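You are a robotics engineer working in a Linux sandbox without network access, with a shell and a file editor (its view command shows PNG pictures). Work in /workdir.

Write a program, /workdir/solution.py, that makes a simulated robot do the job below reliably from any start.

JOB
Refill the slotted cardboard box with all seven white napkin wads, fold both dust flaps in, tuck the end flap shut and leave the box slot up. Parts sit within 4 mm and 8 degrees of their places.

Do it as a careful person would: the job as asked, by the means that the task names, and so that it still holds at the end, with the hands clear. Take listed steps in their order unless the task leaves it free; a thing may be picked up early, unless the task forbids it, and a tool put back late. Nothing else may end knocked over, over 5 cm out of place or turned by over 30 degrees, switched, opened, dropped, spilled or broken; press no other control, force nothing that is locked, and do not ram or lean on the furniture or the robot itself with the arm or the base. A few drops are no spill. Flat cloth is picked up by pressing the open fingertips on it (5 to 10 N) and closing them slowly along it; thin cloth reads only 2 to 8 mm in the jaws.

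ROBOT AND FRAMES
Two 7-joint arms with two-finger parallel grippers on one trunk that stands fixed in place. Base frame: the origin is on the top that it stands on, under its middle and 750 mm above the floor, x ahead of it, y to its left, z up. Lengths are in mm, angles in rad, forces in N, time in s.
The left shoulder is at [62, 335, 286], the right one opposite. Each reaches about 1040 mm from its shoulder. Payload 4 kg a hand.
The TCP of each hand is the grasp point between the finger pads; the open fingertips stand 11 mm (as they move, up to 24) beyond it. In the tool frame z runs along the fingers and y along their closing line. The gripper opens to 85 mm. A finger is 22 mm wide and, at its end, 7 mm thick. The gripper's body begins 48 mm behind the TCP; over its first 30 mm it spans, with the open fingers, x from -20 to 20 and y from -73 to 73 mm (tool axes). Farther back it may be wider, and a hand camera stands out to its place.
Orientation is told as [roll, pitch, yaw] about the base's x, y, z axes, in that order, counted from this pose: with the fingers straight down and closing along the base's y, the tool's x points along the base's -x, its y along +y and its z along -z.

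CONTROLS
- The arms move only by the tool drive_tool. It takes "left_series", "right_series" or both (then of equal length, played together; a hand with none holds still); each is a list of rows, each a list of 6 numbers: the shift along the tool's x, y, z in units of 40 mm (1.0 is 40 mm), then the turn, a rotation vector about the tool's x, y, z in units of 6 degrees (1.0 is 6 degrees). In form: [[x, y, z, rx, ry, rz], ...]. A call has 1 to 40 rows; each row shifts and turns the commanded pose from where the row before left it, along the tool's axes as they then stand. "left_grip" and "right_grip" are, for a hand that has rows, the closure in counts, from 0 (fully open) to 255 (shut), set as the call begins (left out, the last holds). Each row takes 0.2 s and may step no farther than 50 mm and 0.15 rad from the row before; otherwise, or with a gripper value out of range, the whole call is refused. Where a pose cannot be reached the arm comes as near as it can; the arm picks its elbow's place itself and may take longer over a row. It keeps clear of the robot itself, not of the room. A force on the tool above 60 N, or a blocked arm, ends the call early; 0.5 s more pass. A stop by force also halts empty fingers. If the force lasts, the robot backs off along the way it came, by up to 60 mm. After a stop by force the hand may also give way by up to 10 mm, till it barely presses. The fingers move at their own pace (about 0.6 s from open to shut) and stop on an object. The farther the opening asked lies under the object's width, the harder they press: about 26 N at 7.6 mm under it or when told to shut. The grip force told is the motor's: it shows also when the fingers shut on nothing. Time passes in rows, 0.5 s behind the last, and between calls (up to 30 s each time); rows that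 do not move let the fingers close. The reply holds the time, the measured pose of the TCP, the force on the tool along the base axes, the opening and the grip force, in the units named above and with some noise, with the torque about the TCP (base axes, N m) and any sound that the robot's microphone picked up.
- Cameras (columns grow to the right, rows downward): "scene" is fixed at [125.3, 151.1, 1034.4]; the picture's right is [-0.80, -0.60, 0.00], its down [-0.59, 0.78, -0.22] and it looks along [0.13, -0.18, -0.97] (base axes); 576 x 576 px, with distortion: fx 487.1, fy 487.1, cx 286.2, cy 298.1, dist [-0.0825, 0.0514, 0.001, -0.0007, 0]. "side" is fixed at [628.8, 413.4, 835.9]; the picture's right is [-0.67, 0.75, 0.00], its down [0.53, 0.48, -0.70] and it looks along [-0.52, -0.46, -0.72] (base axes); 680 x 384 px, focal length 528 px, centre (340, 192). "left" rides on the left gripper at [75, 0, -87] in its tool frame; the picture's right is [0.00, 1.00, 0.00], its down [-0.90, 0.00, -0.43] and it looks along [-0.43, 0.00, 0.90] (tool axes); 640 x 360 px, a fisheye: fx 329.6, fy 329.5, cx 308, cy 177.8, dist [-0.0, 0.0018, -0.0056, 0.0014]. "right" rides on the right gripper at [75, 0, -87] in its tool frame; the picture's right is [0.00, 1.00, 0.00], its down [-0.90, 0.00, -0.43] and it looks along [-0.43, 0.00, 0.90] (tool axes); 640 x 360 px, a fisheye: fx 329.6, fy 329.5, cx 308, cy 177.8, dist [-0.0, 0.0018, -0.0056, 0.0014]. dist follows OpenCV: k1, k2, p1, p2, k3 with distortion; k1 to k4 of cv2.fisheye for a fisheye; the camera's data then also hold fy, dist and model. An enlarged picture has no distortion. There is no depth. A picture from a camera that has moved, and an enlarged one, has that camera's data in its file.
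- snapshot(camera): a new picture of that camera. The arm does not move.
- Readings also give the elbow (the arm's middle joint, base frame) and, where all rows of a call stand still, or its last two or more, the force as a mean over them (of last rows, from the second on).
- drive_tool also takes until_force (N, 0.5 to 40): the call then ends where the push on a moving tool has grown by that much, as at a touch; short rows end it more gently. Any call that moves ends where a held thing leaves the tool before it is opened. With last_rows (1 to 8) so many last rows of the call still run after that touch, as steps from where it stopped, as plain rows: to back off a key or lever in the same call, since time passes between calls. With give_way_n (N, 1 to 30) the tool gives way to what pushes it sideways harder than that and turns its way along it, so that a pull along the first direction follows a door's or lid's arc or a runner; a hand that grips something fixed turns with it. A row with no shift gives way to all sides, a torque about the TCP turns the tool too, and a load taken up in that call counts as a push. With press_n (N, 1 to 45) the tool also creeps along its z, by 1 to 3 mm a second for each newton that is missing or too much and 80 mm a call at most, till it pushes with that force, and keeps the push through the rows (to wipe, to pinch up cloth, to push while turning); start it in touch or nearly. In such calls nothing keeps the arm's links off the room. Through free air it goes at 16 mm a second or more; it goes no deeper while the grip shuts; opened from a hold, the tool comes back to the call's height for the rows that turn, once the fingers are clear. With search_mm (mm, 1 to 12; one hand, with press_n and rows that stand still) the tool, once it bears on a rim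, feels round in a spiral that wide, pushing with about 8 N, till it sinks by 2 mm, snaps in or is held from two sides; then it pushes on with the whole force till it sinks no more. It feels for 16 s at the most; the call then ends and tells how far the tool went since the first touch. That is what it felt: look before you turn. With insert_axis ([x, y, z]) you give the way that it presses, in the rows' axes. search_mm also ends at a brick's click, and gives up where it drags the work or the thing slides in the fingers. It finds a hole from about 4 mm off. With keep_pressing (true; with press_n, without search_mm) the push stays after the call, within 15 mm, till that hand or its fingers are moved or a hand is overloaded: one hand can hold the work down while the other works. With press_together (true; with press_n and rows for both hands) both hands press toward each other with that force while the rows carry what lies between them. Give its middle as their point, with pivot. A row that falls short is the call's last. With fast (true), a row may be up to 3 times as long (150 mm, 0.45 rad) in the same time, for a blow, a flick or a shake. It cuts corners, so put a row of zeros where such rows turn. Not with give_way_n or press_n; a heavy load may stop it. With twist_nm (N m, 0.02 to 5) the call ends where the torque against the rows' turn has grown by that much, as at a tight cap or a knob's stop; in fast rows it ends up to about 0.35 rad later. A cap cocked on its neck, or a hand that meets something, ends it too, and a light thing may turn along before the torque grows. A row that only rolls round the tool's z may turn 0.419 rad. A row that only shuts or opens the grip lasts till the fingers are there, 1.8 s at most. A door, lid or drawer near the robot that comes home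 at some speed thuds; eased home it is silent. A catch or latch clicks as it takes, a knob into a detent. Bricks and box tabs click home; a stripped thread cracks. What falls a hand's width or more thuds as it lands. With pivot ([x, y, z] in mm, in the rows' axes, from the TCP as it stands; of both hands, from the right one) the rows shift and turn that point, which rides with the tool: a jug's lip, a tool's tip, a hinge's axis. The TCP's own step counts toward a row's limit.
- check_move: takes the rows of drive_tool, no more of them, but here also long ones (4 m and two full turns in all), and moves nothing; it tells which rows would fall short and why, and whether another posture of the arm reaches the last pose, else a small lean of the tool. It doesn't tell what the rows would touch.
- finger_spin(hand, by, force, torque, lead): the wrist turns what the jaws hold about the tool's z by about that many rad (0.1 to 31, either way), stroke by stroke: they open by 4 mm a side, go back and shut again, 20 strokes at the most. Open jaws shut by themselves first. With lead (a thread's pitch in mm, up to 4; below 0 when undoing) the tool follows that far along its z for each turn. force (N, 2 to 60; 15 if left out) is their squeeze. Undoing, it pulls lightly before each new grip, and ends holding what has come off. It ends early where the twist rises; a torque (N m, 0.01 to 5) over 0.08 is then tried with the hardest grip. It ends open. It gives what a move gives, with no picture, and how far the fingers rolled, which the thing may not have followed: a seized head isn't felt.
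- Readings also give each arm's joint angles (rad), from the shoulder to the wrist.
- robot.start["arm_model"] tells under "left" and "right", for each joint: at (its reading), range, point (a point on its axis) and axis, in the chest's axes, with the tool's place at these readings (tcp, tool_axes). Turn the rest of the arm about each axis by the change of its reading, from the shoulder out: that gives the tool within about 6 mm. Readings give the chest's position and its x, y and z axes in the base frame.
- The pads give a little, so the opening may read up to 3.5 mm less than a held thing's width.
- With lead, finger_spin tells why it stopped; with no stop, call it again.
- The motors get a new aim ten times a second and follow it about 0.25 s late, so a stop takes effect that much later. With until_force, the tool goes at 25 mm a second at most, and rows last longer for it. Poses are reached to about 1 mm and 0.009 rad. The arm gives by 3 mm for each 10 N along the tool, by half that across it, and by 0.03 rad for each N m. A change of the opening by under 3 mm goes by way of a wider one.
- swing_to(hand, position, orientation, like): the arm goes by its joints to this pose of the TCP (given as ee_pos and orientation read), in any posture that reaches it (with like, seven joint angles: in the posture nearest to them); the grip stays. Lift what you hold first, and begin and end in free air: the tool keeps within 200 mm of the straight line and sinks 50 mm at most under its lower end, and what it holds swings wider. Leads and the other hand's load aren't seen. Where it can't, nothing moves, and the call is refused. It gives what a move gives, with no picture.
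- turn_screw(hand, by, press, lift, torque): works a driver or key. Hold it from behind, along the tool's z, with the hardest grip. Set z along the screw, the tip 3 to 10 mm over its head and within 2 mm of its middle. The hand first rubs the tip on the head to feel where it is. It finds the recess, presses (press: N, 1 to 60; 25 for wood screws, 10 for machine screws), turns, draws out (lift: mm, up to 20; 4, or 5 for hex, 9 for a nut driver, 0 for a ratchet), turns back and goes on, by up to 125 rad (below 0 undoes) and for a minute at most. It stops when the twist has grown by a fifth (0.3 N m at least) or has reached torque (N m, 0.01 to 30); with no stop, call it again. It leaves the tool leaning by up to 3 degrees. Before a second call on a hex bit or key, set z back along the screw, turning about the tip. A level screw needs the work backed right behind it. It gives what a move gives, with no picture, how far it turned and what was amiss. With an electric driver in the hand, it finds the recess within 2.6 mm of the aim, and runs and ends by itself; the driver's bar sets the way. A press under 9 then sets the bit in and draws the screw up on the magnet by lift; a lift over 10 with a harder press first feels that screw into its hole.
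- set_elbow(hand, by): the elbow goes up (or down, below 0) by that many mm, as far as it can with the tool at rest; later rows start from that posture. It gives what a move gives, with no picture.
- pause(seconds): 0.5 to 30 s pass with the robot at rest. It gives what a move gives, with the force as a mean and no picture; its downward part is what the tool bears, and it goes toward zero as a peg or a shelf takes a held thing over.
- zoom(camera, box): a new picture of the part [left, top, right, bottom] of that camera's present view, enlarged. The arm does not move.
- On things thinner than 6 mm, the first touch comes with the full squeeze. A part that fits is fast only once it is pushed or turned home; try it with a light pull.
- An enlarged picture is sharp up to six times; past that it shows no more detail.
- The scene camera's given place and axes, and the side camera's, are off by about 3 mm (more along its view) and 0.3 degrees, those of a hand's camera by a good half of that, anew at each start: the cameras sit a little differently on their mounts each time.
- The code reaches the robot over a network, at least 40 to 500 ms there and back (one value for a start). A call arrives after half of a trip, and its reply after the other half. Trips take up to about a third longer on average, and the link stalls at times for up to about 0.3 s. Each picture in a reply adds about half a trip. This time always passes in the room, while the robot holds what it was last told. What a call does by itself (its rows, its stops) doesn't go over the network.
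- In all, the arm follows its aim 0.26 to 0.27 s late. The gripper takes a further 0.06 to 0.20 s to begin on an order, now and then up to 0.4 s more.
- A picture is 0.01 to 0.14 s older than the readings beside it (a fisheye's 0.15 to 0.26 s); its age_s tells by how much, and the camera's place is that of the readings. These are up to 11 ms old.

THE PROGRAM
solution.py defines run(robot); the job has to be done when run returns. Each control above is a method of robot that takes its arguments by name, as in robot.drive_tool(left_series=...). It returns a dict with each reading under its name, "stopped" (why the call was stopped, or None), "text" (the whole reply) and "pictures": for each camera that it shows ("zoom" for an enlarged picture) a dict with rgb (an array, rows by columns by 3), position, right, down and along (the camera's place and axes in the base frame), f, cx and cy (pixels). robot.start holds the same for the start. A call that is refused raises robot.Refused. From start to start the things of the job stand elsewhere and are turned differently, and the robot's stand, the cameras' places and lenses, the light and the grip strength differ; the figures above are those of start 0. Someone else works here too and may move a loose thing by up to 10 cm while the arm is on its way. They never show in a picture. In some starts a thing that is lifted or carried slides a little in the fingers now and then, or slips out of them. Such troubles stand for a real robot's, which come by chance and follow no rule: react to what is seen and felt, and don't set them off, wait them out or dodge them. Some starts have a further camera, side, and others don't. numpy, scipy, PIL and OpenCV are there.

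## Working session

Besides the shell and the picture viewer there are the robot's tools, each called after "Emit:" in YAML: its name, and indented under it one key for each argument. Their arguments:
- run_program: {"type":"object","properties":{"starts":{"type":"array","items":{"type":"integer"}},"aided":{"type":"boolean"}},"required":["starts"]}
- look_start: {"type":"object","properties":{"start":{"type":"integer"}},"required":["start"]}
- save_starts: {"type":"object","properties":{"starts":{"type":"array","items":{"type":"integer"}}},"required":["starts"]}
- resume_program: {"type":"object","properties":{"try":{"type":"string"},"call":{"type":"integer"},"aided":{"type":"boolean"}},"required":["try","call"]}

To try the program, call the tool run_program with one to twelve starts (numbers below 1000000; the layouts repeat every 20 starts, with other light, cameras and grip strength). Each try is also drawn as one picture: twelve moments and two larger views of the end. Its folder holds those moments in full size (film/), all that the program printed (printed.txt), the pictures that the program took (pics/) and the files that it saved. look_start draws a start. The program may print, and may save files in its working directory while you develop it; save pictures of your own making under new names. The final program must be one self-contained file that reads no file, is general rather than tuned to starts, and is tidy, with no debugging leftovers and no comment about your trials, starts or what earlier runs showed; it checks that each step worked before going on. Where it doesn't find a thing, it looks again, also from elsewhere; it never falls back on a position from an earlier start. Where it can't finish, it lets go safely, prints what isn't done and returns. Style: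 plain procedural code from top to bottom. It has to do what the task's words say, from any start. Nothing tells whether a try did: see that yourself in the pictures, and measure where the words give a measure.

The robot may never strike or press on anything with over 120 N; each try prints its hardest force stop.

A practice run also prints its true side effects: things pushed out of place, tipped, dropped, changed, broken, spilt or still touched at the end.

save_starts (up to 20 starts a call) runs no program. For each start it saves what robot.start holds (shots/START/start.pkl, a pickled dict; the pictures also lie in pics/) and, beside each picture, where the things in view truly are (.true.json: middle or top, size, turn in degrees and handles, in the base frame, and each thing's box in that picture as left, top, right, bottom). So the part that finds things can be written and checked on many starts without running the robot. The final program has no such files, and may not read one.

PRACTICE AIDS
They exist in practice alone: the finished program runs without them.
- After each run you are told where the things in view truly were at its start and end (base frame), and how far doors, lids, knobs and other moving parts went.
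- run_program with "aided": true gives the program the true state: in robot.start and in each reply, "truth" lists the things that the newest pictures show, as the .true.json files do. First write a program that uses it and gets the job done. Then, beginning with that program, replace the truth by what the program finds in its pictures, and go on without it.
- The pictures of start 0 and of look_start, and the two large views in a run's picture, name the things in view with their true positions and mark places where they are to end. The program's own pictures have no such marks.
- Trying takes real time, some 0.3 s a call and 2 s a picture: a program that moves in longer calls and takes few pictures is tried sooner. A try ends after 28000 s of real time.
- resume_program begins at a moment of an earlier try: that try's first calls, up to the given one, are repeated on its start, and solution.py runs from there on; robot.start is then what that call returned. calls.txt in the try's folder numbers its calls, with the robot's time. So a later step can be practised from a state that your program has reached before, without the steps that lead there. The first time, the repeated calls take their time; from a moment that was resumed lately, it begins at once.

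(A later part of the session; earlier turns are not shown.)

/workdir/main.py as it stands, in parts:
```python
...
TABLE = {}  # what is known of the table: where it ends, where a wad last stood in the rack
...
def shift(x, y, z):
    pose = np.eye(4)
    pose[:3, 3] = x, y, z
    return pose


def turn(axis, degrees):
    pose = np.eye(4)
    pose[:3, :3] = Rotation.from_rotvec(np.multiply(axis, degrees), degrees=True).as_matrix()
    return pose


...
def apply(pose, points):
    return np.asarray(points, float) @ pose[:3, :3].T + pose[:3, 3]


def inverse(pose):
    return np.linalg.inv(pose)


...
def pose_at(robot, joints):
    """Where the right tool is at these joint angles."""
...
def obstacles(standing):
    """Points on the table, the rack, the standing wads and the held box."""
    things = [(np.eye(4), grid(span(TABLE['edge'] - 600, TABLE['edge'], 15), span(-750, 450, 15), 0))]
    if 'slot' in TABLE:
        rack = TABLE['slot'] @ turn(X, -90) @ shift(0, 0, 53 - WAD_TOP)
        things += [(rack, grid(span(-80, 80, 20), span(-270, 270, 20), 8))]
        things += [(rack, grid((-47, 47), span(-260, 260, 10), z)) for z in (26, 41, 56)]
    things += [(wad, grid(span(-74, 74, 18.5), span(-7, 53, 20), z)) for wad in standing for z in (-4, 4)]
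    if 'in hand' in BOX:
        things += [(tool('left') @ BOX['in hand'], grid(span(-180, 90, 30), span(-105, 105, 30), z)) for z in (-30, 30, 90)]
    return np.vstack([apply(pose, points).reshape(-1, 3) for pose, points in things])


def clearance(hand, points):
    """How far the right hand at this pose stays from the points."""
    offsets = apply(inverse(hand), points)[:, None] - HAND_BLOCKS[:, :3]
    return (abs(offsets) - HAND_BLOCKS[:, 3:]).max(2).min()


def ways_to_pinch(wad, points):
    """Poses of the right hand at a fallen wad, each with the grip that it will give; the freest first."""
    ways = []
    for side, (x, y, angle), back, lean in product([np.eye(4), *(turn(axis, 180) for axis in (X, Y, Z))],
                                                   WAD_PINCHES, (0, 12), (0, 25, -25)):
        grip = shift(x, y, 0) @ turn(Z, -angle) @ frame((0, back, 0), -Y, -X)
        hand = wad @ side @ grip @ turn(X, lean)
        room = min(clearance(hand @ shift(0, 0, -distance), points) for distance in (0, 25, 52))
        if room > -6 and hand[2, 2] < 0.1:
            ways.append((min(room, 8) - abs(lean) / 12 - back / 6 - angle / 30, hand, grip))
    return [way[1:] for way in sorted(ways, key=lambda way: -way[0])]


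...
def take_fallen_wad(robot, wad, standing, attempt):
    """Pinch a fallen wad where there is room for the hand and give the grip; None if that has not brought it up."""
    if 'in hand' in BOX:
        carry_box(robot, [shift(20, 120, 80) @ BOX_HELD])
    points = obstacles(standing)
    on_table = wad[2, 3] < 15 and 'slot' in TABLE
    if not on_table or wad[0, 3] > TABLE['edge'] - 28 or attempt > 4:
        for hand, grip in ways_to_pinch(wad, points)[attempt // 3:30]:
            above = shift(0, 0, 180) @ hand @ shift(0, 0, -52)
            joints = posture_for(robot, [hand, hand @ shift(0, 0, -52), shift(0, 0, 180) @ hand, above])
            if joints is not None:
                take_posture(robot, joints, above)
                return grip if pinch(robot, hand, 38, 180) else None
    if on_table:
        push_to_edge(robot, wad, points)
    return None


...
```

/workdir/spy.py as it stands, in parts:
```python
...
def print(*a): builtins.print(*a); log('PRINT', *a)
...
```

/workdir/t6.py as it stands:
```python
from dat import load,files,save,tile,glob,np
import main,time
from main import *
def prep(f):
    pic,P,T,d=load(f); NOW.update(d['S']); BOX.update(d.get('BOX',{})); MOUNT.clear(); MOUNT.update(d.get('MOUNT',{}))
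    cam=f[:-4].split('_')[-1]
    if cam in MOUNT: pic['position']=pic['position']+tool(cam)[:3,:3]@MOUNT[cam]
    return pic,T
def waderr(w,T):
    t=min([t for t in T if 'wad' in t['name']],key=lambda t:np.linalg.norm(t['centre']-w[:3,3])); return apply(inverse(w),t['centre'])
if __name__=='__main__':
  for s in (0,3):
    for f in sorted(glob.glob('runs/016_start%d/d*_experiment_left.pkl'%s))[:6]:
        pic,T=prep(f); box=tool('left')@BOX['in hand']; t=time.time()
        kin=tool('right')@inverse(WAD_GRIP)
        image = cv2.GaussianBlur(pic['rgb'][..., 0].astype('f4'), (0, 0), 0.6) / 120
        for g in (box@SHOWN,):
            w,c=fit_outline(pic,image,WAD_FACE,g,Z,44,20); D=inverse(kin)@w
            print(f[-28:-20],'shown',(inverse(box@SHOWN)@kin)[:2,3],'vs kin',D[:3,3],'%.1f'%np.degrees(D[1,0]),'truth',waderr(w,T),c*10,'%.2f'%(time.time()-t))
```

```bash
cd /workdir && cat mk.sh && cat spy.py && cat t12.py && cat x3.py && ls runs | tail -30
```

```text
#!/bin/bash
cat main.py spy.py "$@" > solution.py

# ======================= development harness =======================
import pickle, sys, builtins, traceback
np.set_printoptions(precision=1, suppress=True, linewidth=250)
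def log(*a):
    with open('log.txt', 'a') as f: builtins.print('%3.0f' % NOW.get('time_s', 0), *a, file=f)
def print(*a): builtins.print(*a); log('PRINT', *a)
TR = {}; CNT = [0]
def _who():
    names = [f.name for f in traceback.extract_stack() if f.name in globals() and not f.name.startswith('_') and f.name not in ('move', 'must_move', 'look', 'run', 'look_around', 'swing', 'carry_box')]
    return names[-1] if names else 'run'
class _Spy:
    def __init__(s, r): s.r = r; s.start = r.start; s.Refused = r.Refused; TR['T'] = r.start.get('truth')
    def __getattr__(s, name):
        def call(**kw):
            CNT[0] += 1
            try: r = getattr(s.r, name)(**kw)
            except s.r.Refused as e:
                CNT[0] -= 1; log('REFUSED', name, str(e)[:150]); raise
            if r.get('truth'): TR['T'] = r['truth']
            if name in ('snapshot', 'zoom'):
                d = {k: v for k, v in r.items() if k != 'text'}; d['S'] = {k: v for k, v in NOW.items() if k.startswith(('left_', 'right_', 'time'))}
                d['BOX'] = dict(BOX) if _who() == 'held_box' else {k: v for k, v in BOX.items() if k != 'marks'}; d['MOUNT'] = dict(MOUNT)
                pickle.dump(d, open('d%03d_%s_%s.pkl' % (CNT[0], _who(), kw['camera']), 'wb'))
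            else:
                h = kw.get('hand') or ('left' if 'left_series' in kw else 'right')
                x = ' | '.join(l[:110] for l in r['text'].split('\n') if not l.startswith(('left_', 'right_', 'chest', 'time_s', 'truth', 'stopped')) and 'joints allow' not in l)
                F = np.array(r[h + '_ft_force'])
                if x and not (x == 'heard: thud' and _who() in ('fold_dust_flaps', 'push_tab_in')) or r['stopped'] or np.linalg.norm(F) > 7 or TR.get('all'):
                    log('#%d' % CNT[0], _who(), h[0], np.array(r[h + '_ee_pos']).round(), 'F', F, 'gap', r[h + '_finger_gap'], np.array(r[h + '_joint angles']) if TR.get('all') or x and 'heard' not in x else '', (r['stopped'] or '')[:110], x)
            return r
        return call
def _things(word): return [t for t in TR.get('T') or [] if word in t['name']]
def _flaps(): return ' '.join('%s %.0f' % (t['name'][:2], t['now']) for t in sorted(TR.get('T') or [], key=lambda t: t['name']) if 'now' in t)
def _boxerr(b):
    t, h = _things('slotted'), _things('end flap')
    return '' if not t else 'c %s hinge %s' % (apply(inverse(b), t[0]['centre']) - [-89, 0, 41], apply(inverse(b), h[0]['pivot']) - [0, 0, 2] if h else '')
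def _waderr(w):
    ts = _things('wad')
    if not ts: return ''
    t = min(ts, key=lambda t: np.linalg.norm(t['centre'] - w[:3, 3]))
    return 'err %s yaw %.1f' % (apply(inverse(w), t['centre']), (t['yaw'] - np.degrees(np.arctan2(w[1, 0], w[0, 0])) + 90) % 180 - 90)
def _wv(w):
    ts = _things('wad')
    return apply(inverse(w), min(ts, key=lambda t: np.linalg.norm(t['centre'] - w[:3, 3]))['centre']) if ts else np.zeros(3)
def _wrap(name, tell):
    if name not in globals(): return
    f = globals()[name]
    def g(*a, **k):
        r = f(*a, **k); s = tell(r, *a)
        if s is not None: log('#%d' % CNT[0], name, s)
        return r
    globals()[name] = g
def _fo(r, *a): TR['c'] = r[1] * 10
_wrap('fit_outline', _fo)
_wrap('measure_box', lambda r, *a: None if r is not None and min(TR['c'][:2]) > 2 and np.sort(TR['c'][:4])[1:].mean() > 3.5 and near(r, a[1], 15, 5) else '%s %s' % ('None' if r is None else _boxerr(r), TR['c']))
_wrap('measure_wad', lambda r, *a: None if r is not None and near(r, a[1], 25, 5) and min(TR['c'][:5]) > 1.5 and np.abs(_wv(r)).max() < 4 else '%s %s' % ('None' if r is None else '%s %s' % (r[:2, 3].round(), _waderr(r)), TR['c']))
def _tb(r, pic, box, marks):
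    if r is None: return 'None'
    D = inverse(box) @ r; rot = Rotation.from_matrix(D[:3, :3]).as_rotvec(degrees=True)
    if np.linalg.norm(D[:3, 3]) > 1.5:
        TR['first'] = 1
        return 'moved %s %s %s gap %s %s %s' % (D[:3, 3], rot, _boxerr(r), opening('left'), NOW['left_grasp_force'], _flaps())
_wrap('track_box', _tb)
_wrap('measure_held_wad', lambda r, *a: None if r is not None and near(r, a[1], 8, 3) and np.abs(_wv(r)).max() < 5 else '%s %s' % ('None' if r is None else 'off %s %.1f %s' % ((inverse(a[1]) @ r)[:2, 3], np.degrees((inverse(a[1]) @ r)[1, 0]), _waderr(r)), ''.join('%d' % np.clip(2 * x, 0, 9) for x in TR['c'])))
_wrap('calibrate_camera', lambda r, *a: str(MOUNT['left']))
_wrap('grip_box', lambda r, *a: _boxerr(r))
_wrap('count_wads', lambda r, *a: TR.setdefault('n', []).append('-' if r is None else '%.1f' % r))
_wrap('put_wad_back', lambda r, *a: 'done')
_wrap('seam_width', lambda r, *a: '%s %s' % (r, _flaps()))
_wrap('end_flap_angle', lambda r, *a: '%s %s' % (r, _flaps()))
_lg = let_go
def let_go(robot):
    log('FAILED', [f.name for f in traceback.extract_tb(sys.exc_info()[2]) if f.name != 'g'][1:])
    for c in ('left', 'right', 'scene'): robot.snapshot(camera=c)
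    _lg(robot)
_run = run
def run(robot):
    try: (globals().get('experiment') or _run)(_Spy(robot))
    except Exception:
        log('FAILED', [f.name for f in traceback.extract_tb(sys.exc_info()[2])][1:], repr(sys.exc_info()[1])); r = _Spy(robot); r.pause(seconds=2)
        for c in ('left', 'right', 'scene'): r.snapshot(camera=c)
    log('END', _flaps(), *TR.get('n', []))
from t6 import *
from am import AM0
class R: start={'arm_model':AM0,'chest position':[0,0,285.5]}
def plan(wad,standing=(),label=''):
    t=time.time(); pts=obstacles(standing); ways=ways_to_pinch(wad,pts); t1=time.time()-t
    for k,(hand,grip) in enumerate(ways[:30]):
        above = shift(0, 0, 180) @ hand @ shift(0, 0, -52)
        j=posture_for(R,[hand, hand @ shift(0, 0, -52), shift(0, 0, 180) @ hand, above])
        if j is not None:
            print(label,'ways',len(ways),'pick',k,'tcp',hand[:3,3].round(),'dir',hand[:3,2],'a %.0f'%np.degrees(np.arctan2(-grip[0,2],-grip[1,2])),grip[:2,3],'room %.0f'%clearance(hand,pts),j,'%.1f %.1fs'%(t1,time.time()-t)); return
    print(label,'ways',len(ways),'NONE','%.1fs'%(time.time()-t))
if __name__=='__main__':
    ps=[prep(f) for f in sorted(glob.glob('runs/028_start2/d*survey_right.pkl'))]; T=ps[0][1]; P=[p for p,_ in ps]
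    TABLE['edge']=table_edge(P[2]); t=time.time(); st=spot_standing_wads(P); t1=time.time(); fl=spot_fallen_wads(P); print(TABLE,t1-t,time.time()-t1)
    print([w[:2,3].round().tolist() for w in st],[w[:3,3] for w in fl])
    NOW['left_ee_pos']=np.array(NOW['left_ee_pos'])+[20,120,80]
    TABLE['slot']=shift(352,-220,61)@turn(Z,86)@turn(X,90)
    plan(fl[0],st,'lean')
    for x,y,yaw in [(430,-180,98),(390,-280,80),(300,-150,90),(300,-260,75),(200,-160,90),(200,-250,80),(150,-200,88)]:
        TABLE['slot']=shift(x,y,61)@turn(Z,yaw)@turn(X,90)
        for dy,dyaw in ((0,0),(20,15),(-20,-15),(0,45),(0,90)):
            plan(shift(x,y+dy,60)@turn(Z,yaw+dyaw),(),'pegs %s'%((x,y,dy,dyaw),))
    TABLE['slot']=shift(300,-200,61)@turn(Z,90)@turn(X,90)
    for e in (500,551):
      TABLE['edge']=e
      for y in (0,100,-400):
        for yaw in (0,90,45): plan(shift(e-17,y,4)@turn(Z,yaw),(),'edge %s'%((e,y,yaw),))
LOOKS = [(-20, 90, 30), (-170, 70, 10), (170, 70, 10), (100, 300, 40), (-60, 280, 40), (0, -30, 30)]
def survey(robot):
    for l in LOOKS:
        move(robot, 'right', [shift(*l) @ READY], gap=0, rest=2); look(robot, 'right')
    robot.snapshot(camera='scene')
    log('SURVEY', CNT[0], [(*np.round(t['centre']).astype(int).tolist(), t['yaw'], t['tilt']) for t in _things('wad') if abs(t['centre'][2] - 61) > 1.5 or t['tilt'] != 90])
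def drop(robot, wads, by, swing, lean):
    grip = take_wad(robot, wads)
    h = tool('right')
    must_move(robot, 'right', [shift(*by) @ h @ turn(Y, swing) @ turn(X, lean)], step=20)
    set_fingers(robot, 'right', 30)
    move(robot, 'right', [shift(0, 0, 60) @ tool('right'), READY])
    survey(robot)
def experiment(robot):
    NOW.update(robot.start)
    box = hold_box_up(robot); wads = []
    if 1:
      get_ready(robot)
      for a in (0, 15, 35, 60, 90, 115):
        grip = shift(62, 45, 0) @ turn(Z, -a) @ frame((0, 0, 0), -Y, -X)
        between = box @ entering(120) @ grip
        between[:3, 3] = 290, -120, 380
        out = []
        for p in [between, box @ shift(150, 0, 15) @ WAD_SHOWN @ grip, box @ shift(90, 0, 5) @ WAD_SHOWN @ grip, box @ WAD_SHOWN @ grip, box @ shift(100, 0, 0) @ WAD_SHOWN @ grip, box @ entering(20) @ grip, box @ entering(-62) @ grip, box @ entering(98) @ grip, shift(0, 60, 0) @ between, READY]:
            ok = move(robot, 'right', [p], gap=0, step=30); out.append(NOW['right_joint angles'])
            if not ok: log('a', a, 'failed', len(out)); move(robot, 'right', [shift(*100 * box[:3, 0]) @ tool('right'), between]); break
        log('a', a, np.min(out, 0), np.max(out, 0))
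        get_ready(robot)
      log([r for r in robot.start['arm_model']['right']['range']])
      for x, y, z, t in [(310,-130,330,35), (180,-160,310,35), (230,-60,320,5), (400,-60,320,5), (490,-150,310,35), (330,-250,330,35)]:
        ok = move(robot, 'right', [shift(x, y, z) @ turn(X, -t) @ frame((0, 0, 0), -Z, -Y)], gap=0, rest=2); look(robot, 'right'); log(ok, np.array(NOW['right_joint angles']))
      r = robot.r.check_move(right_series=[[0, 0, 9, 0, 0, 0], [0, 0, 0, 20, 0, 0]]); log({k: v for k, v in r.items() if not k.startswith(('left_', 'right_', 'chest', 'truth'))})
019_start12
019_start13
019_start15
019_start16
019_start8
020_start12
021_start15
021_start16
022_start13
022_start15
022_start18
022_start19
023_start20
023_start21
023_start22
023_start23
023_start24
023_start25
023_start26
023_start27
023_start28
023_start29
023_start30
023_start31
024_start2
025_start2
026_start2
027_start2
028_start2
029_start1
```

```bash
cd /workdir && diff main_v4.py main.py | head -150; cat t6.py; cat dat.py
```

```text
10a11,12
> from itertools import product
> 
18a21
> TABLE = {}  # what is known of the table: where it ends, where a wad last stood in the rack
98,99c101,103
< WAD_FLOWERS = rings(4.5, *[(-58.5, y, 4) for y in span(-37.5, 37.5, 12.5)],
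<                     *[(x, y, 4) for x in span(-45.5, -6.5, 13) for y in (-37.5, 37.5)])
---
> FLOWERS = np.array([(x, y, 4) for x in span(-58.5, 58.5, 13) for y in span(-37.5, 37.5, 12.5)
>                     if abs(x) > 58 or abs(y) > 37])
> LEADING_FLOWERS = rings(4.5, *FLOWERS[:15])
107a112
> WAD_PINCHES = [(58, 42, 35), (62, 38, 60), (62, 30, 90), (62, 0, 90), (62, -30, 90)]    # x, y and degrees
108a114,116
> WAD_LOOKOUTS = [shift(x, y, 320) @ turn(X, -lean) @ frame((0, 0, 0), -Z, -Y) for x, y, lean in
>                 [(330, -250, 35), (180, -160, 35), (230, -60, 5), (400, -60, 5), (490, -150, 35), (310, -130, 35)]]
> 
110c118,123
< WAD_LOOKOUTS = [(-20, 90, 30), (-120, 60, 30), (100, 60, 30), (0, -30, 30)]    # from the ready pose
---
> RAISED_JOINTS = np.array([0, 0.1, 0, 1.6, 0, 1, 0])
> JOINT_LIMITS = (-2.5, -0.5, -1.5, 0.2, -2.8, -1.95, -9), (2.5, 1.35, 1.5, 2.4, 2.8, 1.95, 9)
> 
> # The right hand as blocks (middle, half size): finger pads, links, knuckles, wrist, camera.
> HAND_BLOCKS = np.array([(0, 0, 6, 11, 26, 18), (0, 0, -26, 16, 45, 14), (0, 0, -68, 20, 68, 28),
>                         (0, 0, -215, 47, 47, 120), (70, 0, -95, 30, 30, 25)])
188a202,210
> def take_posture(robot, joints, pose):
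>     """The same, but a wrist that has far to turn does so high above the table."""
>     now = np.array(NOW['right_joint angles'])
>     if np.abs(now - joints)[4:].max() > 1.5:
>         for wrist in (now[4:], joints[4:]):
>             swing(robot, np.append(RAISED_JOINTS[:4], wrist))
>     swing(robot, joints, pose)
> 
> 
191,196c213,228
<     joints = np.array(NOW['right_joint angles'])
<     if joints[5] > 0:
<         folded = (joints + READY_JOINTS) / 2
<         folded[[1, 2, 3, 5]] = 0.1, folded[0], 2.15, -0.3
<         swing(robot, folded)
<     swing(robot, READY_JOINTS, READY)
---
>     take_posture(robot, READY_JOINTS, READY)
> 
> 
> def posture_for(robot, poses):
>     """The joint angles, elbow high, with which the right tool ends a way through the poses; None if it cannot."""
>     def misfit(joints, pose, like):
>         change = inverse(pose) @ pose_at(robot, joints)
>         return np.hstack([change[:3, 3], 300 * Rotation.from_matrix(change[:3, :3]).as_rotvec(), joints - like])
> 
>     joints = RAISED_JOINTS
>     for pose in poses:
>         fit = least_squares(misfit, joints, bounds=JOINT_LIMITS, args=(pose, joints), max_nfev=30)
>         joints = np.append(fit.x[:6], (fit.x[6] + np.pi) % (2 * np.pi) - np.pi)
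>         if np.abs(fit.fun[:6]).max() > 1 or abs(joints[6]) > 2.8:
>             return None
>     return joints
353,354c385,393
< def spot_wads(picture):
<     """The poses of the wads that stand in the rack, seen as white bars; the farthest first."""
---
> def table_edge(picture):
>     """How far ahead the dark table ends."""
>     strip = grid(span(380, 620, 1), span(-450, 100, 5), 0)
>     shade = np.nan_to_num(sample(picture, brightness(picture, 2), strip))
>     return strip[2 + np.clip(shade[4:] - shade[:-4], 0, 0.3).sum(1).argmax(), 0, 0]
> 
> 
> def white_bars(picture):
>     """Score and pose for all that looks like the upper edge of a standing wad."""
364a404,408
>     return bars
> 
> 
> def spot_standing_wads(pictures):
>     """The poses of the wads that stand in the rack; the farthest first."""
366c410
<     for _, wad in sorted(bars, key=lambda bar: -bar[0]):
---
>     for _, wad in sorted((bar for picture in pictures for bar in white_bars(picture)), key=lambda bar: -bar[0]):
368c412
<         on_table = 20 < x < 560 and -430 < y < 0 and np.hypot(x - RIGHT_BASE[0], y - RIGHT_BASE[1]) > 90
---
>         on_table = 20 < x < TABLE['edge'] + 30 and -430 < y < 0 and np.hypot(x - RIGHT_BASE[0], y - RIGHT_BASE[1]) > 90
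384a429,491
> def spot_flowers(picture):
>     """A point on the line of sight to each orange spot on white."""
>     points, blue = grid(span(40, 640, 1), span(-560, 300, 1), 50), brightness(picture, 2)
>     tint, shade = (np.nan_to_num(sample(picture, image, points)) for image in (orange(picture, 0.7), blue))
>     around = cv2.GaussianBlur(tint, (0, 0), 6)
>     spots = cv2.GaussianBlur(tint, (0, 0), 2.2) - around
>     white = cv2.GaussianBlur(shade, (0, 0), 4) > np.percentile(blue, 99) - 0.75
>     white &= around < cv2.erode(around, np.ones((21, 21))) + 0.2
>     return points[white & (spots > 0.025) & (spots == cv2.dilate(spots, np.ones((5, 5))))]
> 
> 
> def row_of(spots, first, second):
>     """The evenly spaced spots that follow on from these two."""
>     row = [first, second]
>     while len(row) < 10:
>         misses = np.linalg.norm(spots - 2 * row[-1] + row[-2], axis=1)
>         if misses.min() > 3:
>             break
>         row.append(spots[misses.argmin()])
>     return row
> 
> 
> def flower_corners(picture, spots):
>     """A rough pose for each wad's corner from which a long and a short row of flowers are seen to run."""
>     camera, wads = frame(picture['position'], -Z, X), []
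>     for corner in spots if len(spots) > 10 else []:
>         neighbours = spots[np.linalg.norm(spots - corner, axis=1).argsort()[1:4]]
>         _, short, long = sorted((row_of(spots, corner, other) for other in neighbours), key=len)
>         if 3 < len(short) <= 7 < len(long):
>             known = np.vstack([FLOWERS[FLOWERS[:, 1] < -37][:len(long)], FLOWERS[:len(short)]]) * [1, 1, 0]
>             seen = apply(inverse(camera), long + short)
>             _, spin, place = cv2.solvePnP(known, seen[:, :2] / seen[:, 2:], np.eye(3), None, flags=cv2.SOLVEPNP_IPPE)
>             wads.append(camera @ shift(*place[:, 0] + 4 * unit(place[:, 0])) @ turn(np.degrees(spin[:, 0]), 1))
>     return wads
> 
> 
> def fit_flowers(guess, sights):
>     """The pose near the guess whose flowers lie on the most lines of sight (from, through), and on how many."""
>     def misses(by, lines):
>         start, through = apply(inverse(guess @ shift(*by[:3]) @ turn(by[3:], 1)), lines).transpose(1, 0, 2)
>         hits = start + (through - start) * (4 * np.sign(start[:, 2:]) - start[:, 2:]) / (through - start)[:, 2:]
>         return (hits - FLOWERS[np.linalg.norm(hits[:, None] - FLOWERS, axis=2).argmin(1)])[:, :2]
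> 
>     close = sights[np.linalg.norm(misses(np.zeros(6), sights), axis=1) < 25]
>     if len(close) < 20:
>         return guess, 0
>     by = least_squares(lambda by: misses(by, close).ravel(), np.zeros(6), loss='cauchy', max_nfev=30).x
>     return guess @ shift(*by[:3]) @ turn(by[3:], 1), np.sum(np.linalg.norm(misses(by, close), axis=1) < 2)
> 
> 
> def spot_fallen_wads(pictures):
>     """The poses of the wads that do not stand upright in the rack, from their flowers; the highest first."""
>     seen = [(picture, spot_flowers(picture)) for picture in pictures]
>     sights = np.array([(picture['position'], spot) for picture, spots in seen for spot in spots])
>     fits = [fit_flowers(guess, sights) for picture, spots in seen for guess in flower_corners(picture, spots)]
>     wads = []
>     for wad, count in sorted(fits, key=lambda fit: -fit[1]):
>         if count > 24 and all(np.linalg.norm((wad - other)[:3, 3]) > 25 for other in wads):
>             wads.append(wad)
>     fallen = [wad for wad in wads if abs(wad[2, 1]) < 0.99 or abs(wad[2, 3] + 53 - WAD_TOP) > 15]
>     return sorted(fallen, key=lambda wad: -wad[2, 3])
from dat import load,files,save,tile,glob,np
import main,time
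from main import *
def prep(f):
    pic,P,T,d=load(f); NOW.update(d['S']); BOX.update(d.get('BOX',{})); MOUNT.clear(); MOUNT.update(d.get('MOUNT',{}))
    cam=f[:-4].split('_')[-1]
    if cam in MOUNT: pic['position']=pic['position']+tool(cam)[:3,:3]@MOUNT[cam]
    return pic,T
def waderr(w,T):
    t=min([t for t in T if 'wad' in t['name']],key=lambda t:np.linalg.norm(t['centre']-w[:3,3])); return apply(inverse(w),t['centre'])
if __name__=='__main__':
  for s in (0,3):
    for f in sorted(glob.glob('runs/016_start%d/d*_experiment_left.pkl'%s))[:6]:
        pic,T=prep(f); box=tool('left')@BOX['in hand']; t=time.time()
        kin=tool('right')@inverse(WAD_GRIP)
        image = cv2.GaussianBlur(pic['rgb'][..., 0].astype('f4'), (0, 0), 0.6) / 120
        for g in (box@SHOWN,):
            w,c=fit_outline(pic,image,WAD_FACE,g,Z,44,20); D=inverse(kin)@w
            print(f[-28:-20],'shown',(inverse(box@SHOWN)@kin)[:2,3],'vs kin',D[:3,3],'%.1f'%np.degrees(D[1,0]),'truth',waderr(w,T),c*10,'%.2f'%(time.time()-t))
import pickle,glob,numpy as np,cv2
from scipy.spatial.transform import Rotation as Rot
from PIL import Image
np.set_printoptions(precision=1,suppress=True,linewidth=220)
R0=np.diag([-1.,1,-1])
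def load(f):
    d=pickle.load(open(f,'rb')); pic=list(d['pictures'].values())[0]
    for k in ('position','right','down','along'): pic[k]=np.array(pic[k],float)
    P={h:(np.array(d['S'][h+'_ee_pos']),Rot.from_euler('xyz',d['S'][h+'_orientation']).as_matrix()@R0) for h in('left','right')}
    return pic,P,d.get('truth'),d
def files(tag,runs='*'): return sorted(glob.glob(f'runs/{runs}/d*_{tag}.pkl'))
def save(im,name='v/a.png',s=1):
    im=np.ascontiguousarray(im)
    if im.dtype!=np.uint8: im=np.clip(im,0,255).astype(np.uint8)
    if s!=1: im=cv2.resize(im,None,fx=s,fy=s,interpolation=cv2.INTER_CUBIC)
    Image.fromarray(im).save(name)
def tile(ims,cols):
    h=max(i.shape[0] for i in ims); w=max(i.shape[1] for i in ims); M=np.zeros((h*((len(ims)+cols-1)//cols),w*cols,3),np.uint8)
    for k,i in enumerate(ims):
        i=np.clip(i,0,255).astype(np.uint8)
        if i.ndim==2: i=np.dstack([i]*3)
        M[k//cols*h:k//cols*h+i.shape[0],k%cols*w:k%cols*w+i.shape[1]]=i
    return M
```

```bash
cd /workdir && cat > t13.py <<'EOF'
from t12 import *
LIM=np.array([3.054,2.199,3.054,2.53,3.054,2.042,3.054])
def ik(pose,seeds=25,lo=(-2.5,-0.5,-2.9,0.2,-2.95,-2.0,-2.95),hi=(2.5,1.7,2.9,2.45,2.95,2.0,2.95)):
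    rng=np.random.default_rng(0); out=[]
    for s in range(seeds):
        j0=rng.uniform(lo,hi); j0[:4]=[rng.uniform(-1,1),0.8,rng.uniform(-1,1),1.4]
        def mis(j):
            c=inverse(pose)@pose_at(R,j); return np.hstack([c[:3,3],300*Rotation.from_matrix(c[:3,:3]).as_rotvec(),j[2]*1])
        f=least_squares(mis,j0,bounds=(lo,hi),max_nfev=40)
        if np.abs(f.fun[:6]).max()<1: out.append(f.x)
    return out
TABLE['slot']=shift(300,-200,61)@turn(Z,90)@turn(X,90)
for e in (500,551):
  TABLE['edge']=e
  for y in (0,-200):
    for yaw in (0,90):
        wad=shift(e-17,y,4)@turn(Z,yaw); pts=obstacles(()); ways=ways_to_pinch(wad,pts)
        print(e,y,yaw,len(ways))
        for hand,grip in ways[:8]:
            o=ik(hand,5)
            print('   tcp',hand[:3,3].round(),'dir',hand[:3,2].round(2).tolist(),'a %.0f'%np.degrees(np.arctan2(-grip[0,2],-grip[1,2])),'room %.0f'%clearance(hand,pts),o[:2])
EOF
time python3 t13.py
```

```text
500 0 0 34
   tcp [545.  38.   4.] dir [-0.87, -0.5, 0.0] a 60 room 18 []
   tcp [545.  30.   4.] dir [-1.0, -0.0, 0.0] a 90 room 21 []
   tcp [545.   0.   4.] dir [-1.0, -0.0, 0.0] a 90 room 21 []
   tcp [545. -30.   4.] dir [-1.0, -0.0, 0.0] a 90 room 21 []
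   tcp [545. -30.   4.] dir [-1.0, 0.0, -0.0] a 90 room 21 []
   tcp [545.   0.   4.] dir [-1.0, 0.0, -0.0] a 90 room 21 []
   tcp [545.  30.   4.] dir [-1.0, 0.0, -0.0] a 90 room 21 []
   tcp [555.  44.   4.] dir [-0.87, -0.5, 0.0] a 60 room 23 []
500 0 90 12
   tcp [535.  65.   4.] dir [-0.82, -0.57, -0.0] a 35 room 7 []
   tcp [525. -58.   4.] dir [-0.82, 0.57, 0.0] a 35 room 4 []
   tcp [525.  58.   4.] dir [-0.82, -0.57, -0.0] a 35 room 4 []
   tcp [527.  72.   4.] dir [-0.5, -0.87, -0.0] a 60 room 6 []
   tcp [535. -65.   4.] dir [-0.82, 0.57, 0.0] a 35 room 5 []
   tcp [535.  65.   4.] dir [-0.74, -0.52, -0.42] a 35 room 6 []
   tcp [527.  72.   4.] dir [-0.45, -0.78, -0.42] a 60 room 6 []
   tcp [525. -58.   4.] dir [-0.74, 0.52, -0.42] a 35 room 3 [array([ 0.2,  1.6, -0. ,  0.4, -0.8,  2. ,  0.8]), array([ 0.2,  1.6,  0. ,  0.4, -0.8,  2. ,  0.8])]
500 -200 0 8
   tcp [ 557. -170.    4.] dir [-1.0, -0.0, 0.0] a 90 room -1 []
   tcp [ 557. -230.    4.] dir [-1.0, -0.0, 0.0] a 90 room -1 []
   tcp [ 557. -230.    4.] dir [-1.0, 0.0, -0.0] a 90 room -1 []
   tcp [ 557. -170.    4.] dir [-1.0, 0.0, -0.0] a 90 room -1 []
   tcp [ 557. -230.    4.] dir [-0.91, 0.0, -0.42] a 90 room -1 []
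   tcp [ 557. -170.    4.] dir [-0.91, 0.0, -0.42] a 90 room -1 []
   tcp [ 557. -170.    4.] dir [-0.91, -0.0, -0.42] a 90 room -1 []
   tcp [ 557. -230.    4.] dir [-0.91, -0.0, -0.42] a 90 room -1 []
500 -200 90 0
551 0 0 37
   tcp [596.  38.   4.] dir [-0.87, -0.5, 0.0] a 60 room 18 []
   tcp [596. -38.   4.] dir [-0.87, 0.5, -0.0] a 60 room 18 []
   tcp [596.  30.   4.] dir [-1.0, -0.0, 0.0] a 90 room 21 []
   tcp [596.   0.   4.] dir [-1.0, -0.0, 0.0] a 90 room 21 []
   tcp [596. -30.   4.] dir [-1.0, -0.0, 0.0] a 90 room 21 []
   tcp [596. -30.   4.] dir [-1.0, 0.0, -0.0] a 90 room 21 []
   tcp [596.   0.   4.] dir [-1.0, 0.0, -0.0] a 90 room 21 []
   tcp [596.  30.   4.] dir [-1.0, 0.0, -0.0] a 90 room 21 []
551 0 90 16
   tcp [586.  65.   4.] dir [-0.82, -0.57, -0.0] a 35 room 7 []
   tcp [586. -65.   4.] dir [-0.82, 0.57, 0.0] a 35 room 7 []
   tcp [576. -58.   4.] dir [-0.82, 0.57, 0.0] a 35 room 4 []
   tcp [576.  58.   4.] dir [-0.82, -0.57, -0.0] a 35 room 4 []
   tcp [578. -72.   4.] dir [-0.5, 0.87, 0.0] a 60 room 6 []
   tcp [578.  72.   4.] dir [-0.5, -0.87, -0.0] a 60 room 6 []
   tcp [586.  65.   4.] dir [-0.74, -0.52, -0.42] a 35 room 6 []
   tcp [586. -65.   4.] dir [-0.74, 0.52, -0.42] a 35 room 6 []
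551 -200 0 40
   tcp [ 606. -156.    4.] dir [-0.87, -0.5, 0.0] a 60 room 10 []
   tcp [ 606. -244.    4.] dir [-0.87, 0.5, -0.0] a 60 room 10 []
   tcp [ 608. -170.    4.] dir [-1.0, -0.0, 0.0] a 90 room 14 []
   tcp [ 608. -200.    4.] dir [-1.0, -0.0, 0.0] a 90 room 14 []
   tcp [ 608. -230.    4.] dir [-1.0, -0.0, 0.0] a 90 room 14 []
   tcp [ 608. -230.    4.] dir [-1.0, 0.0, -0.0] a 90 room 14 []
   tcp [ 608. -200.    4.] dir [-1.0, 0.0, -0.0] a 90 room 14 []
   tcp [ 608. -170.    4.] dir [-1.0, 0.0, -0.0] a 90 room 14 []
551 -200 90 8
   tcp [ 576. -258.    4.] dir [-0.82, 0.57, 0.0] a 35 room -6 []
   tcp [ 576. -142.    4.] dir [-0.82, -0.57, -0.0] a 35 room -6 []
   tcp [ 586. -265.    4.] dir [-0.82, 0.57, 0.0] a 35 room -6 []
   tcp [ 586. -135.    4.] dir [-0.82, -0.57, -0.0] a 35 room -6 []
   tcp [ 576. -142.    4.] dir [-0.74, -0.52, -0.42] a 35 room -6 []
   tcp [ 576. -258.    4.] dir [-0.74, 0.52, -0.42] a 35 room -6 []
   tcp [ 586. -265.    4.] dir [-0.74, 0.52, -0.42] a 35 room -6 []
   tcp [ 586. -135.    4.] dir [-0.74, -0.52, -0.42] a 35 room -6 []
real	0m16.064s
user	0m15.733s
sys	0m0.408s
```

```bash
cd /workdir && python3 - <<'EOF'
s=open('main.py').read()
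s=s.replace("WAD_PINCHES = [(58, 42, 35), (62, 38, 60), (62, 30, 90), (62, 0, 90), (62, -30, 90)]","WAD_PINCHES = [(58, 42, 35), (62, 40, 60), (62, 40, 90), (62, 0, 90), (62, -30, 90)]")
s=s.replace("WAD_PINCHES, (0, 12), (0, 25, -25)):","WAD_PINCHES, (0, 12), (0, 18, -18, 35, -35)):")
s=s.replace("hand = wad @ side @ grip @ turn(X, lean)","hand = wad @ side @ grip @ shift(0, 0, 5) @ turn(X, lean) @ shift(0, 0, -5)")
s=s.replace("""    return np.vstack([apply(pose, points).reshape(-1, 3) for pose, points in things])
""","""    points = np.vstack([apply(pose, points).reshape(-1, 3) for pose, points in things])
    return points[points[:, 0] <= TABLE['edge']]
""")
s=s.replace("JOINT_LIMITS = (-2.5, -0.5, -1.5, 0.2, -2.8, -1.95, -9), (2.5, 1.35, 1.5, 2.4, 2.8, 1.95, 9)","JOINT_LIMITS = (-2.5, -0.5, -1.5, 0.2, -2.8, -1.95, -9), (2.5, 1.5, 1.5, 2.4, 2.8, 1.95, 9)")
s=s.replace("ways_to_pinch(wad, points)[attempt // 3:30]","ways_to_pinch(wad, points)[attempt // 3:]")
open('main.py','w').write(s)
s=open('t12.py').read()
s=s.replace("ways[:30]","ways[:]").replace("for y in (0,100,-400):","for y in (0,100,-200,-400):").replace("(0,90,45)","(0,90,45,135)")
open('t12.py','w').write(s)
EOF
time python3 t12.py
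```

```text
{'edge': np.float64(501.0)} 2.7637226581573486 0.971419095993042
[[320.0, -213.0], [268.0, -216.0], [226.0, -214.0], [186.0, -212.0], [146.0, -208.0]] [array([ 332.4, -204.4,   88.8])]
lean ways 50 pick 2 tcp [ 303. -175.  147.] dir [ 0.2 -0.1 -1. ] a 35 [58. 42.] room 9 [ 0.9 -0.2  0.1  1.8  0.2  1.4 -2.5] 0.7 0.9s
pegs (430, -180, 0, 0) ways 41 pick 0 tcp [ 480. -247.   62.] dir [-0.1  0.9 -0.3] a 90 [74. 40.] room 3 [-0.7  0.8 -0.3  1.5 -0.8  1.6  0.8] 0.6 0.8s
pegs (430, -180, 20, 15) ways 31 pick 14 tcp [ 360. -111.   62.] dir [ 0.8 -0.6 -0.3] a 60 [72.4 46. ] room 5 [1.8 0.7 0.4 1.9 0.8 1.4 2.2] 0.6 1.5s
pegs (430, -180, -20, -15) ways 48 pick 2 tcp [ 462. -266.   62.] dir [-0.4  0.9 -0.3] a 60 [62. 40.] room 7 [-0.6  0.9 -0.2  1.3 -0.7  1.9  0.8] 0.6 1.0s
pegs (430, -180, 0, 45) ways 56 pick 14 tcp [ 451. -260.   62.] dir [ 0.   1.  -0.3] a 35 [64.9 51.8] room 7 [-0.9  0.8 -0.4  1.8  2.4 -1.5  0.9] 0.6 1.3s
pegs (430, -180, 0, 90) ways 56 NONE 3.1s
pegs (390, -280, 0, 0) ways 44 pick 0 tcp [ 338. -346.   62.] dir [ 0.2  0.9 -0.3] a 90 [74. 40.] room 3 [-1.7  1.1 -1.2  1.9 -0.2  1.3 -2.7] 0.6 0.8s
pegs (390, -280, 20, 15) ways 40 pick 3 tcp [ 415. -196.   62.] dir [ 0.1 -0.9 -0.3] a 90 [ 62. -30.] room 9 [ 1.   0.9  0.1  1.3 -2.4 -1.9 -1. ] 0.6 0.9s
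pegs (390, -280, -20, -15) ways 40 pick 1 tcp [ 400. -373.   62.] dir [-0.1  0.9 -0.3] a 60 [62. 40.] room 9 [-1.   0.9 -0.3  1.5 -0.6  1.8  0.9] 0.6 0.9s
pegs (390, -280, 0, 45) ways 46 pick 5 tcp [ 385. -363.   62.] dir [ 0.3  0.9 -0.3] a 35 [64.9 51.8] room 8 [-1.2  0.7 -0.2  2.   2.4 -1.5  1.1] 0.6 0.9s
pegs (390, -280, 0, 90) ways 35 NONE 2.4s
pegs (300, -150, 0, 0) ways 32 pick 0 tcp [ 260. -224.   62.] dir [ 0.   1.  -0.3] a 90 [74. 40.] room 3 [-1.3  0.6 -0.6  2.3 -0.6  1.3 -2. ] 0.6 0.7s
pegs (300, -150, 20, 15) ways 19 pick 6 tcp [234. -81.  63.] dir [ 0.8 -0.3 -0.6] a 35 [64.9 51.8] room 4 [2.  0.4 0.2 2.  0.7 1.4 2.2] 0.6 1.0s
pegs (300, -150, -20, -15) ways 42 pick 0 tcp [ 325. -237.   62.] dir [-0.6  0.7 -0.3] a 35 [58. 42.] room 8 [-0.6  0.8 -0.4  1.6 -0.4  1.8  1. ] 0.6 0.7s
pegs (300, -150, 0, 45) ways 30 pick 2 tcp [ 309. -232.   62.] dir [ 0.2  0.9 -0.3] a 35 [64.9 51.8] room 8 [-1.7  1.  -1.3  2.3 -0.3  0.9 -2.7] 0.6 0.9s
pegs (300, -150, 0, 90) ways 28 NONE 2.5s
pegs (300, -260, 0, 0) ways 44 pick 6 tcp [ 320. -342.   62.] dir [ 0.2  0.9 -0.3] a 90 [74. 40.] room 3 [-1.4  0.7 -0.4  2.  -0.6  1.5  1.1] 0.6 1.5s
pegs (300, -260, 20, 15) ways 35 pick 10 tcp [ 340. -178.   62.] dir [-0.  -1.  -0.3] a 90 [62. 40.] room 9 [ 1.2  0.9  0.3  1.4  0.4  1.9 -0.9] 0.6 1.5s
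pegs (300, -260, -20, -15) ways 40 pick 0 tcp [ 307. -351.   62.] dir [-0.4  0.9 -0.3] a 35 [58. 42.] room 7 [-0.9  0.8 -0.3  1.6 -0.4  1.9  1.1] 0.6 0.7s
pegs (300, -260, 0, 45) ways 38 pick 3 tcp [ 288. -342.   62.] dir [ 0.4  0.9 -0.3] a 35 [64.9 51.8] room 7 [-1.5  0.6 -0.3  2.2 -0.6  1.5 -1.9] 0.6 1.1s
pegs (300, -260, 0, 90) ways 28 NONE 3.2s
pegs (200, -160, 0, 0) ways 34 pick 9 tcp [ 246. -232.   62.] dir [-0.5  0.8 -0.3] a 60 [72.4 46. ] room 1 [-0.7  0.7 -0.3  2.  -0.5  1.7  1.2] 0.6 1.5s
pegs (200, -160, 20, 15) ways 34 pick 13 tcp [152. -77.  63.] dir [ 0.2 -0.8 -0.6] a 90 [ 74. -30.] room 8 [ 1.6  0.7  0.1  1.4  0.2  1.9 -1.2] 0.7 2.1s
pegs (200, -160, -20, -15) ways 40 pick 0 tcp [ 225. -247.   62.] dir [-0.6  0.7 -0.3] a 35 [58. 42.] room 8 [-0.7  0.7 -0.4  1.9 -0.4  1.7  1.1] 0.7 0.8s
pegs (200, -160, 0, 45) ways 34 pick 1 tcp [ 270. -171.   63.] dir [-0.8 -0.1 -0.6] a 35 [58. 42.] room 17 [ 0.   0.8 -0.7  1.4  0.   1.9  1. ] 0.6 0.9s
pegs (200, -160, 0, 90) ways 28 pick 2 tcp [ 261. -160.   63.] dir [-0.8  0.  -0.6] a 90 [62.  0.] room 16 [ 0.4  0.7  0.1  1.5 -0.3  1.9 -1.8] 0.6 0.9s
pegs (200, -250, 0, 0) ways 44 pick 0 tcp [ 252. -184.   62.] dir [-0.2 -0.9 -0.3] a 90 [74. 40.] room 3 [ 1.5  0.9  0.7  1.5  0.2  1.9 -0.9] 0.6 0.8s
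pegs (200, -250, 20, 15) ways 40 pick 4 tcp [ 234. -165.   62.] dir [ 0.1 -0.9 -0.3] a 90 [62. 40.] room 9 [ 1.4  0.8  0.2  1.5  0.3  1.9 -1.2] 0.6 1.2s
pegs (200, -250, -20, -15) ways 40 pick 0 tcp [ 213. -340.   62.] dir [-0.5  0.8 -0.3] a 35 [58. 42.] room 8 [-0.9  0.7 -0.3  1.8 -0.2  1.8  1.3] 0.6 0.7s
pegs (200, -250, 0, 45) ways 38 pick 1 tcp [ 267. -273.   63.] dir [-0.8 -0.  -0.6] a 35 [58. 42.] room 17 [-0.2  0.7 -0.4  1.5  0.   1.9  1.2] 0.6 0.8s
pegs (200, -250, 0, 90) ways 28 pick 2 tcp [ 260. -261.   63.] dir [-0.8  0.1 -0.6] a 90 [62.  0.] room 16 [ 0.1  0.6  0.1  1.6 -0.2  1.9 -1.7] 0.6 0.9s
pegs (150, -200, 0, 0) ways 43 pick 12 tcp [ 193. -274.   62.] dir [-0.4  0.8 -0.3] a 60 [72.4 46. ] room 1 [-0.9  0.6 -0.2  2.  -0.3  1.7  1.3] 0.6 1.9s
pegs (150, -200, 20, 15) ways 39 pick 3 tcp [ 175. -111.   62.] dir [ 0.2 -0.9 -0.3] a 90 [62. 40.] room 8 [ 2.   1.1  1.1  1.5  0.   1.9 -0.6] 0.6 1.1s
pegs (150, -200, -20, -15) ways 40 pick 0 tcp [ 173. -288.   62.] dir [-0.6  0.7 -0.3] a 35 [58. 42.] room 8 [-0.9  0.7 -0.4  2.  -0.2  1.7  1.2] 0.6 0.7s
pegs (150, -200, 0, 45) ways 37 pick 1 tcp [ 219. -214.   63.] dir [-0.8 -0.1 -0.6] a 35 [58. 42.] room 17 [-0.   0.6 -0.5  1.6 -0.1  1.8  1.1] 0.6 0.8s
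pegs (150, -200, 0, 90) ways 28 pick 2 tcp [ 211. -202.   63.] dir [-0.8  0.  -0.6] a 90 [62.  0.] room 16 [ 0.5  0.5  0.3  1.7 -0.3  1.9 -1.7] 0.6 0.9s
edge (500, 0, 0) ways 60 pick 58 tcp [540. -41.   7.] dir [-0.5  0.7 -0.6] a 35 [58. 42.] room -3 [ 0.1  1.   0.   0.9 -0.8  1.8 -2.5] 0.6 3.3s
edge (500, 0, 90) ways 29 pick 9 tcp [529. -72.   6.] dir [-0.5  0.8 -0.3] a 60 [72.4 46. ] room 8 [-0.2  1.2 -0.4  1.  -0.7  1.7  0.6] 0.6 1.2s
edge (500, 0, 45) ways 39 NONE 2.3s
edge (500, 0, 135) ways 39 pick 18 tcp [547. -22.   7.] dir [-0.6  0.6 -0.6] a 90 [ 62. -30.] room 18 [ 0.1  1.2 -0.2  0.5 -0.6  1.9 -2.7] 0.7 1.6s
edge (500, 100, 0) ways 60 pick 14 tcp [540.  59.   7.] dir [-0.5  0.7 -0.6] a 35 [58. 42.] room 13 [ 0.2  1.1 -0.1  0.8 -0.8  1.7 -2.7] 0.7 1.4s
edge (500, 100, 90) ways 28 pick 7 tcp [523.  38.   6.] dir [-0.5  0.8 -0.3] a 60 [62. 40.] room 5 [-0.1  1.2 -0.5  1.  -0.7  1.5  0.5] 0.6 1.1s
edge (500, 100, 45) ways 36 NONE 2.2s
edge (500, 100, 135) ways 39 pick 32 tcp [526.  57.   7.] dir [-0.6  0.6 -0.6] a 90 [62.  0.] room 5 [ 0.2  1.2 -0.1  0.6 -0.8  1.9 -2.7] 0.6 2.2s
edge (500, -200, 0) ways 60 pick 14 tcp [ 540. -241.    7.] dir [-0.5  0.7 -0.6] a 35 [58. 42.] room 13 [-0.3  1.1 -0.2  0.8 -0.5  1.9 -2.4] 0.8 1.6s
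edge (500, -200, 90) ways 29 pick 16 tcp [ 529. -272.    7.] dir [-0.4  0.7 -0.6] a 60 [72.4 46. ] room 5 [-0.4  1.  -0.2  0.9 -0.5  1.9  0.8] 0.7 1.6s
edge (500, -200, 45) ways 36 NONE 2.3s
edge (500, -200, 135) ways 39 NONE 3.3s
edge (500, -400, 0) ways 60 NONE 3.6s
edge (500, -400, 90) ways 27 pick 17 tcp [ 523. -339.    7.] dir [-0.4 -0.7 -0.6] a 60 [62. 40.] room 4 [ 0.5  1.1  0.4  0.9  0.3  1.9 -0.7] 0.7 1.7s
edge (500, -400, 45) ways 39 NONE 3.1s
edge (500, -400, 135) ways 36 NONE 2.3s
edge (551, 0, 0) ways 60 pick 58 tcp [591. -41.   7.] dir [-0.5  0.7 -0.6] a 35 [58. 42.] room -2 [ 0.   1.2 -0.1  0.5 -0.8  1.9 -2.7] 0.7 3.3s
edge (551, 0, 90) ways 29 pick 12 tcp [580. -72.   7.] dir [-0.4  0.7 -0.6] a 60 [72.4 46. ] room 8 [-0.1  1.1 -0.3  0.8 -0.6  1.7  0.5] 0.6 1.3s
edge (551, 0, 45) ways 39 NONE 2.4s
edge (551, 0, 135) ways 39 NONE 2.4s
edge (551, 100, 0) ways 60 NONE 3.4s
edge (551, 100, 90) ways 28 pick 17 tcp [574.  39.   7.] dir [-0.4  0.7 -0.6] a 60 [62. 40.] room 4 [ 0.1  1.1 -0.3  0.8 -0.6  1.6  0.4] 0.7 1.5s
edge (551, 100, 45) ways 36 NONE 2.3s
edge (551, 100, 135) ways 39 NONE 2.2s
edge (551, -200, 0) ways 60 NONE 3.4s
edge (551, -200, 90) ways 29 pick 21 tcp [ 574. -261.    7.] dir [ 0.   0.8 -0.6] a 90 [62. 40.] room 3 [-0.6  0.9 -0.4  1.4 -0.6  1.4  0.6] 0.6 1.9s
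edge (551, -200, 45) ways 36 NONE 2.2s
edge (551, -200, 135) ways 38 NONE 2.3s
edge (551, -400, 0) ways 60 NONE 3.1s
edge (551, -400, 90) ways 27 pick 22 tcp [ 574. -461.    7.] dir [ 0.   0.8 -0.6] a 90 [62. 40.] room 3 [-0.8  1.1 -0.2  0.8 -0.6  1.9  0.6] 0.6 1.9s
edge (551, -400, 45) ways 39 NONE 2.2s
edge (551, -400, 135) ways 36 NONE 2.2s
real	2m1.168s
user	1m59.324s
sys	0m0.962s
```

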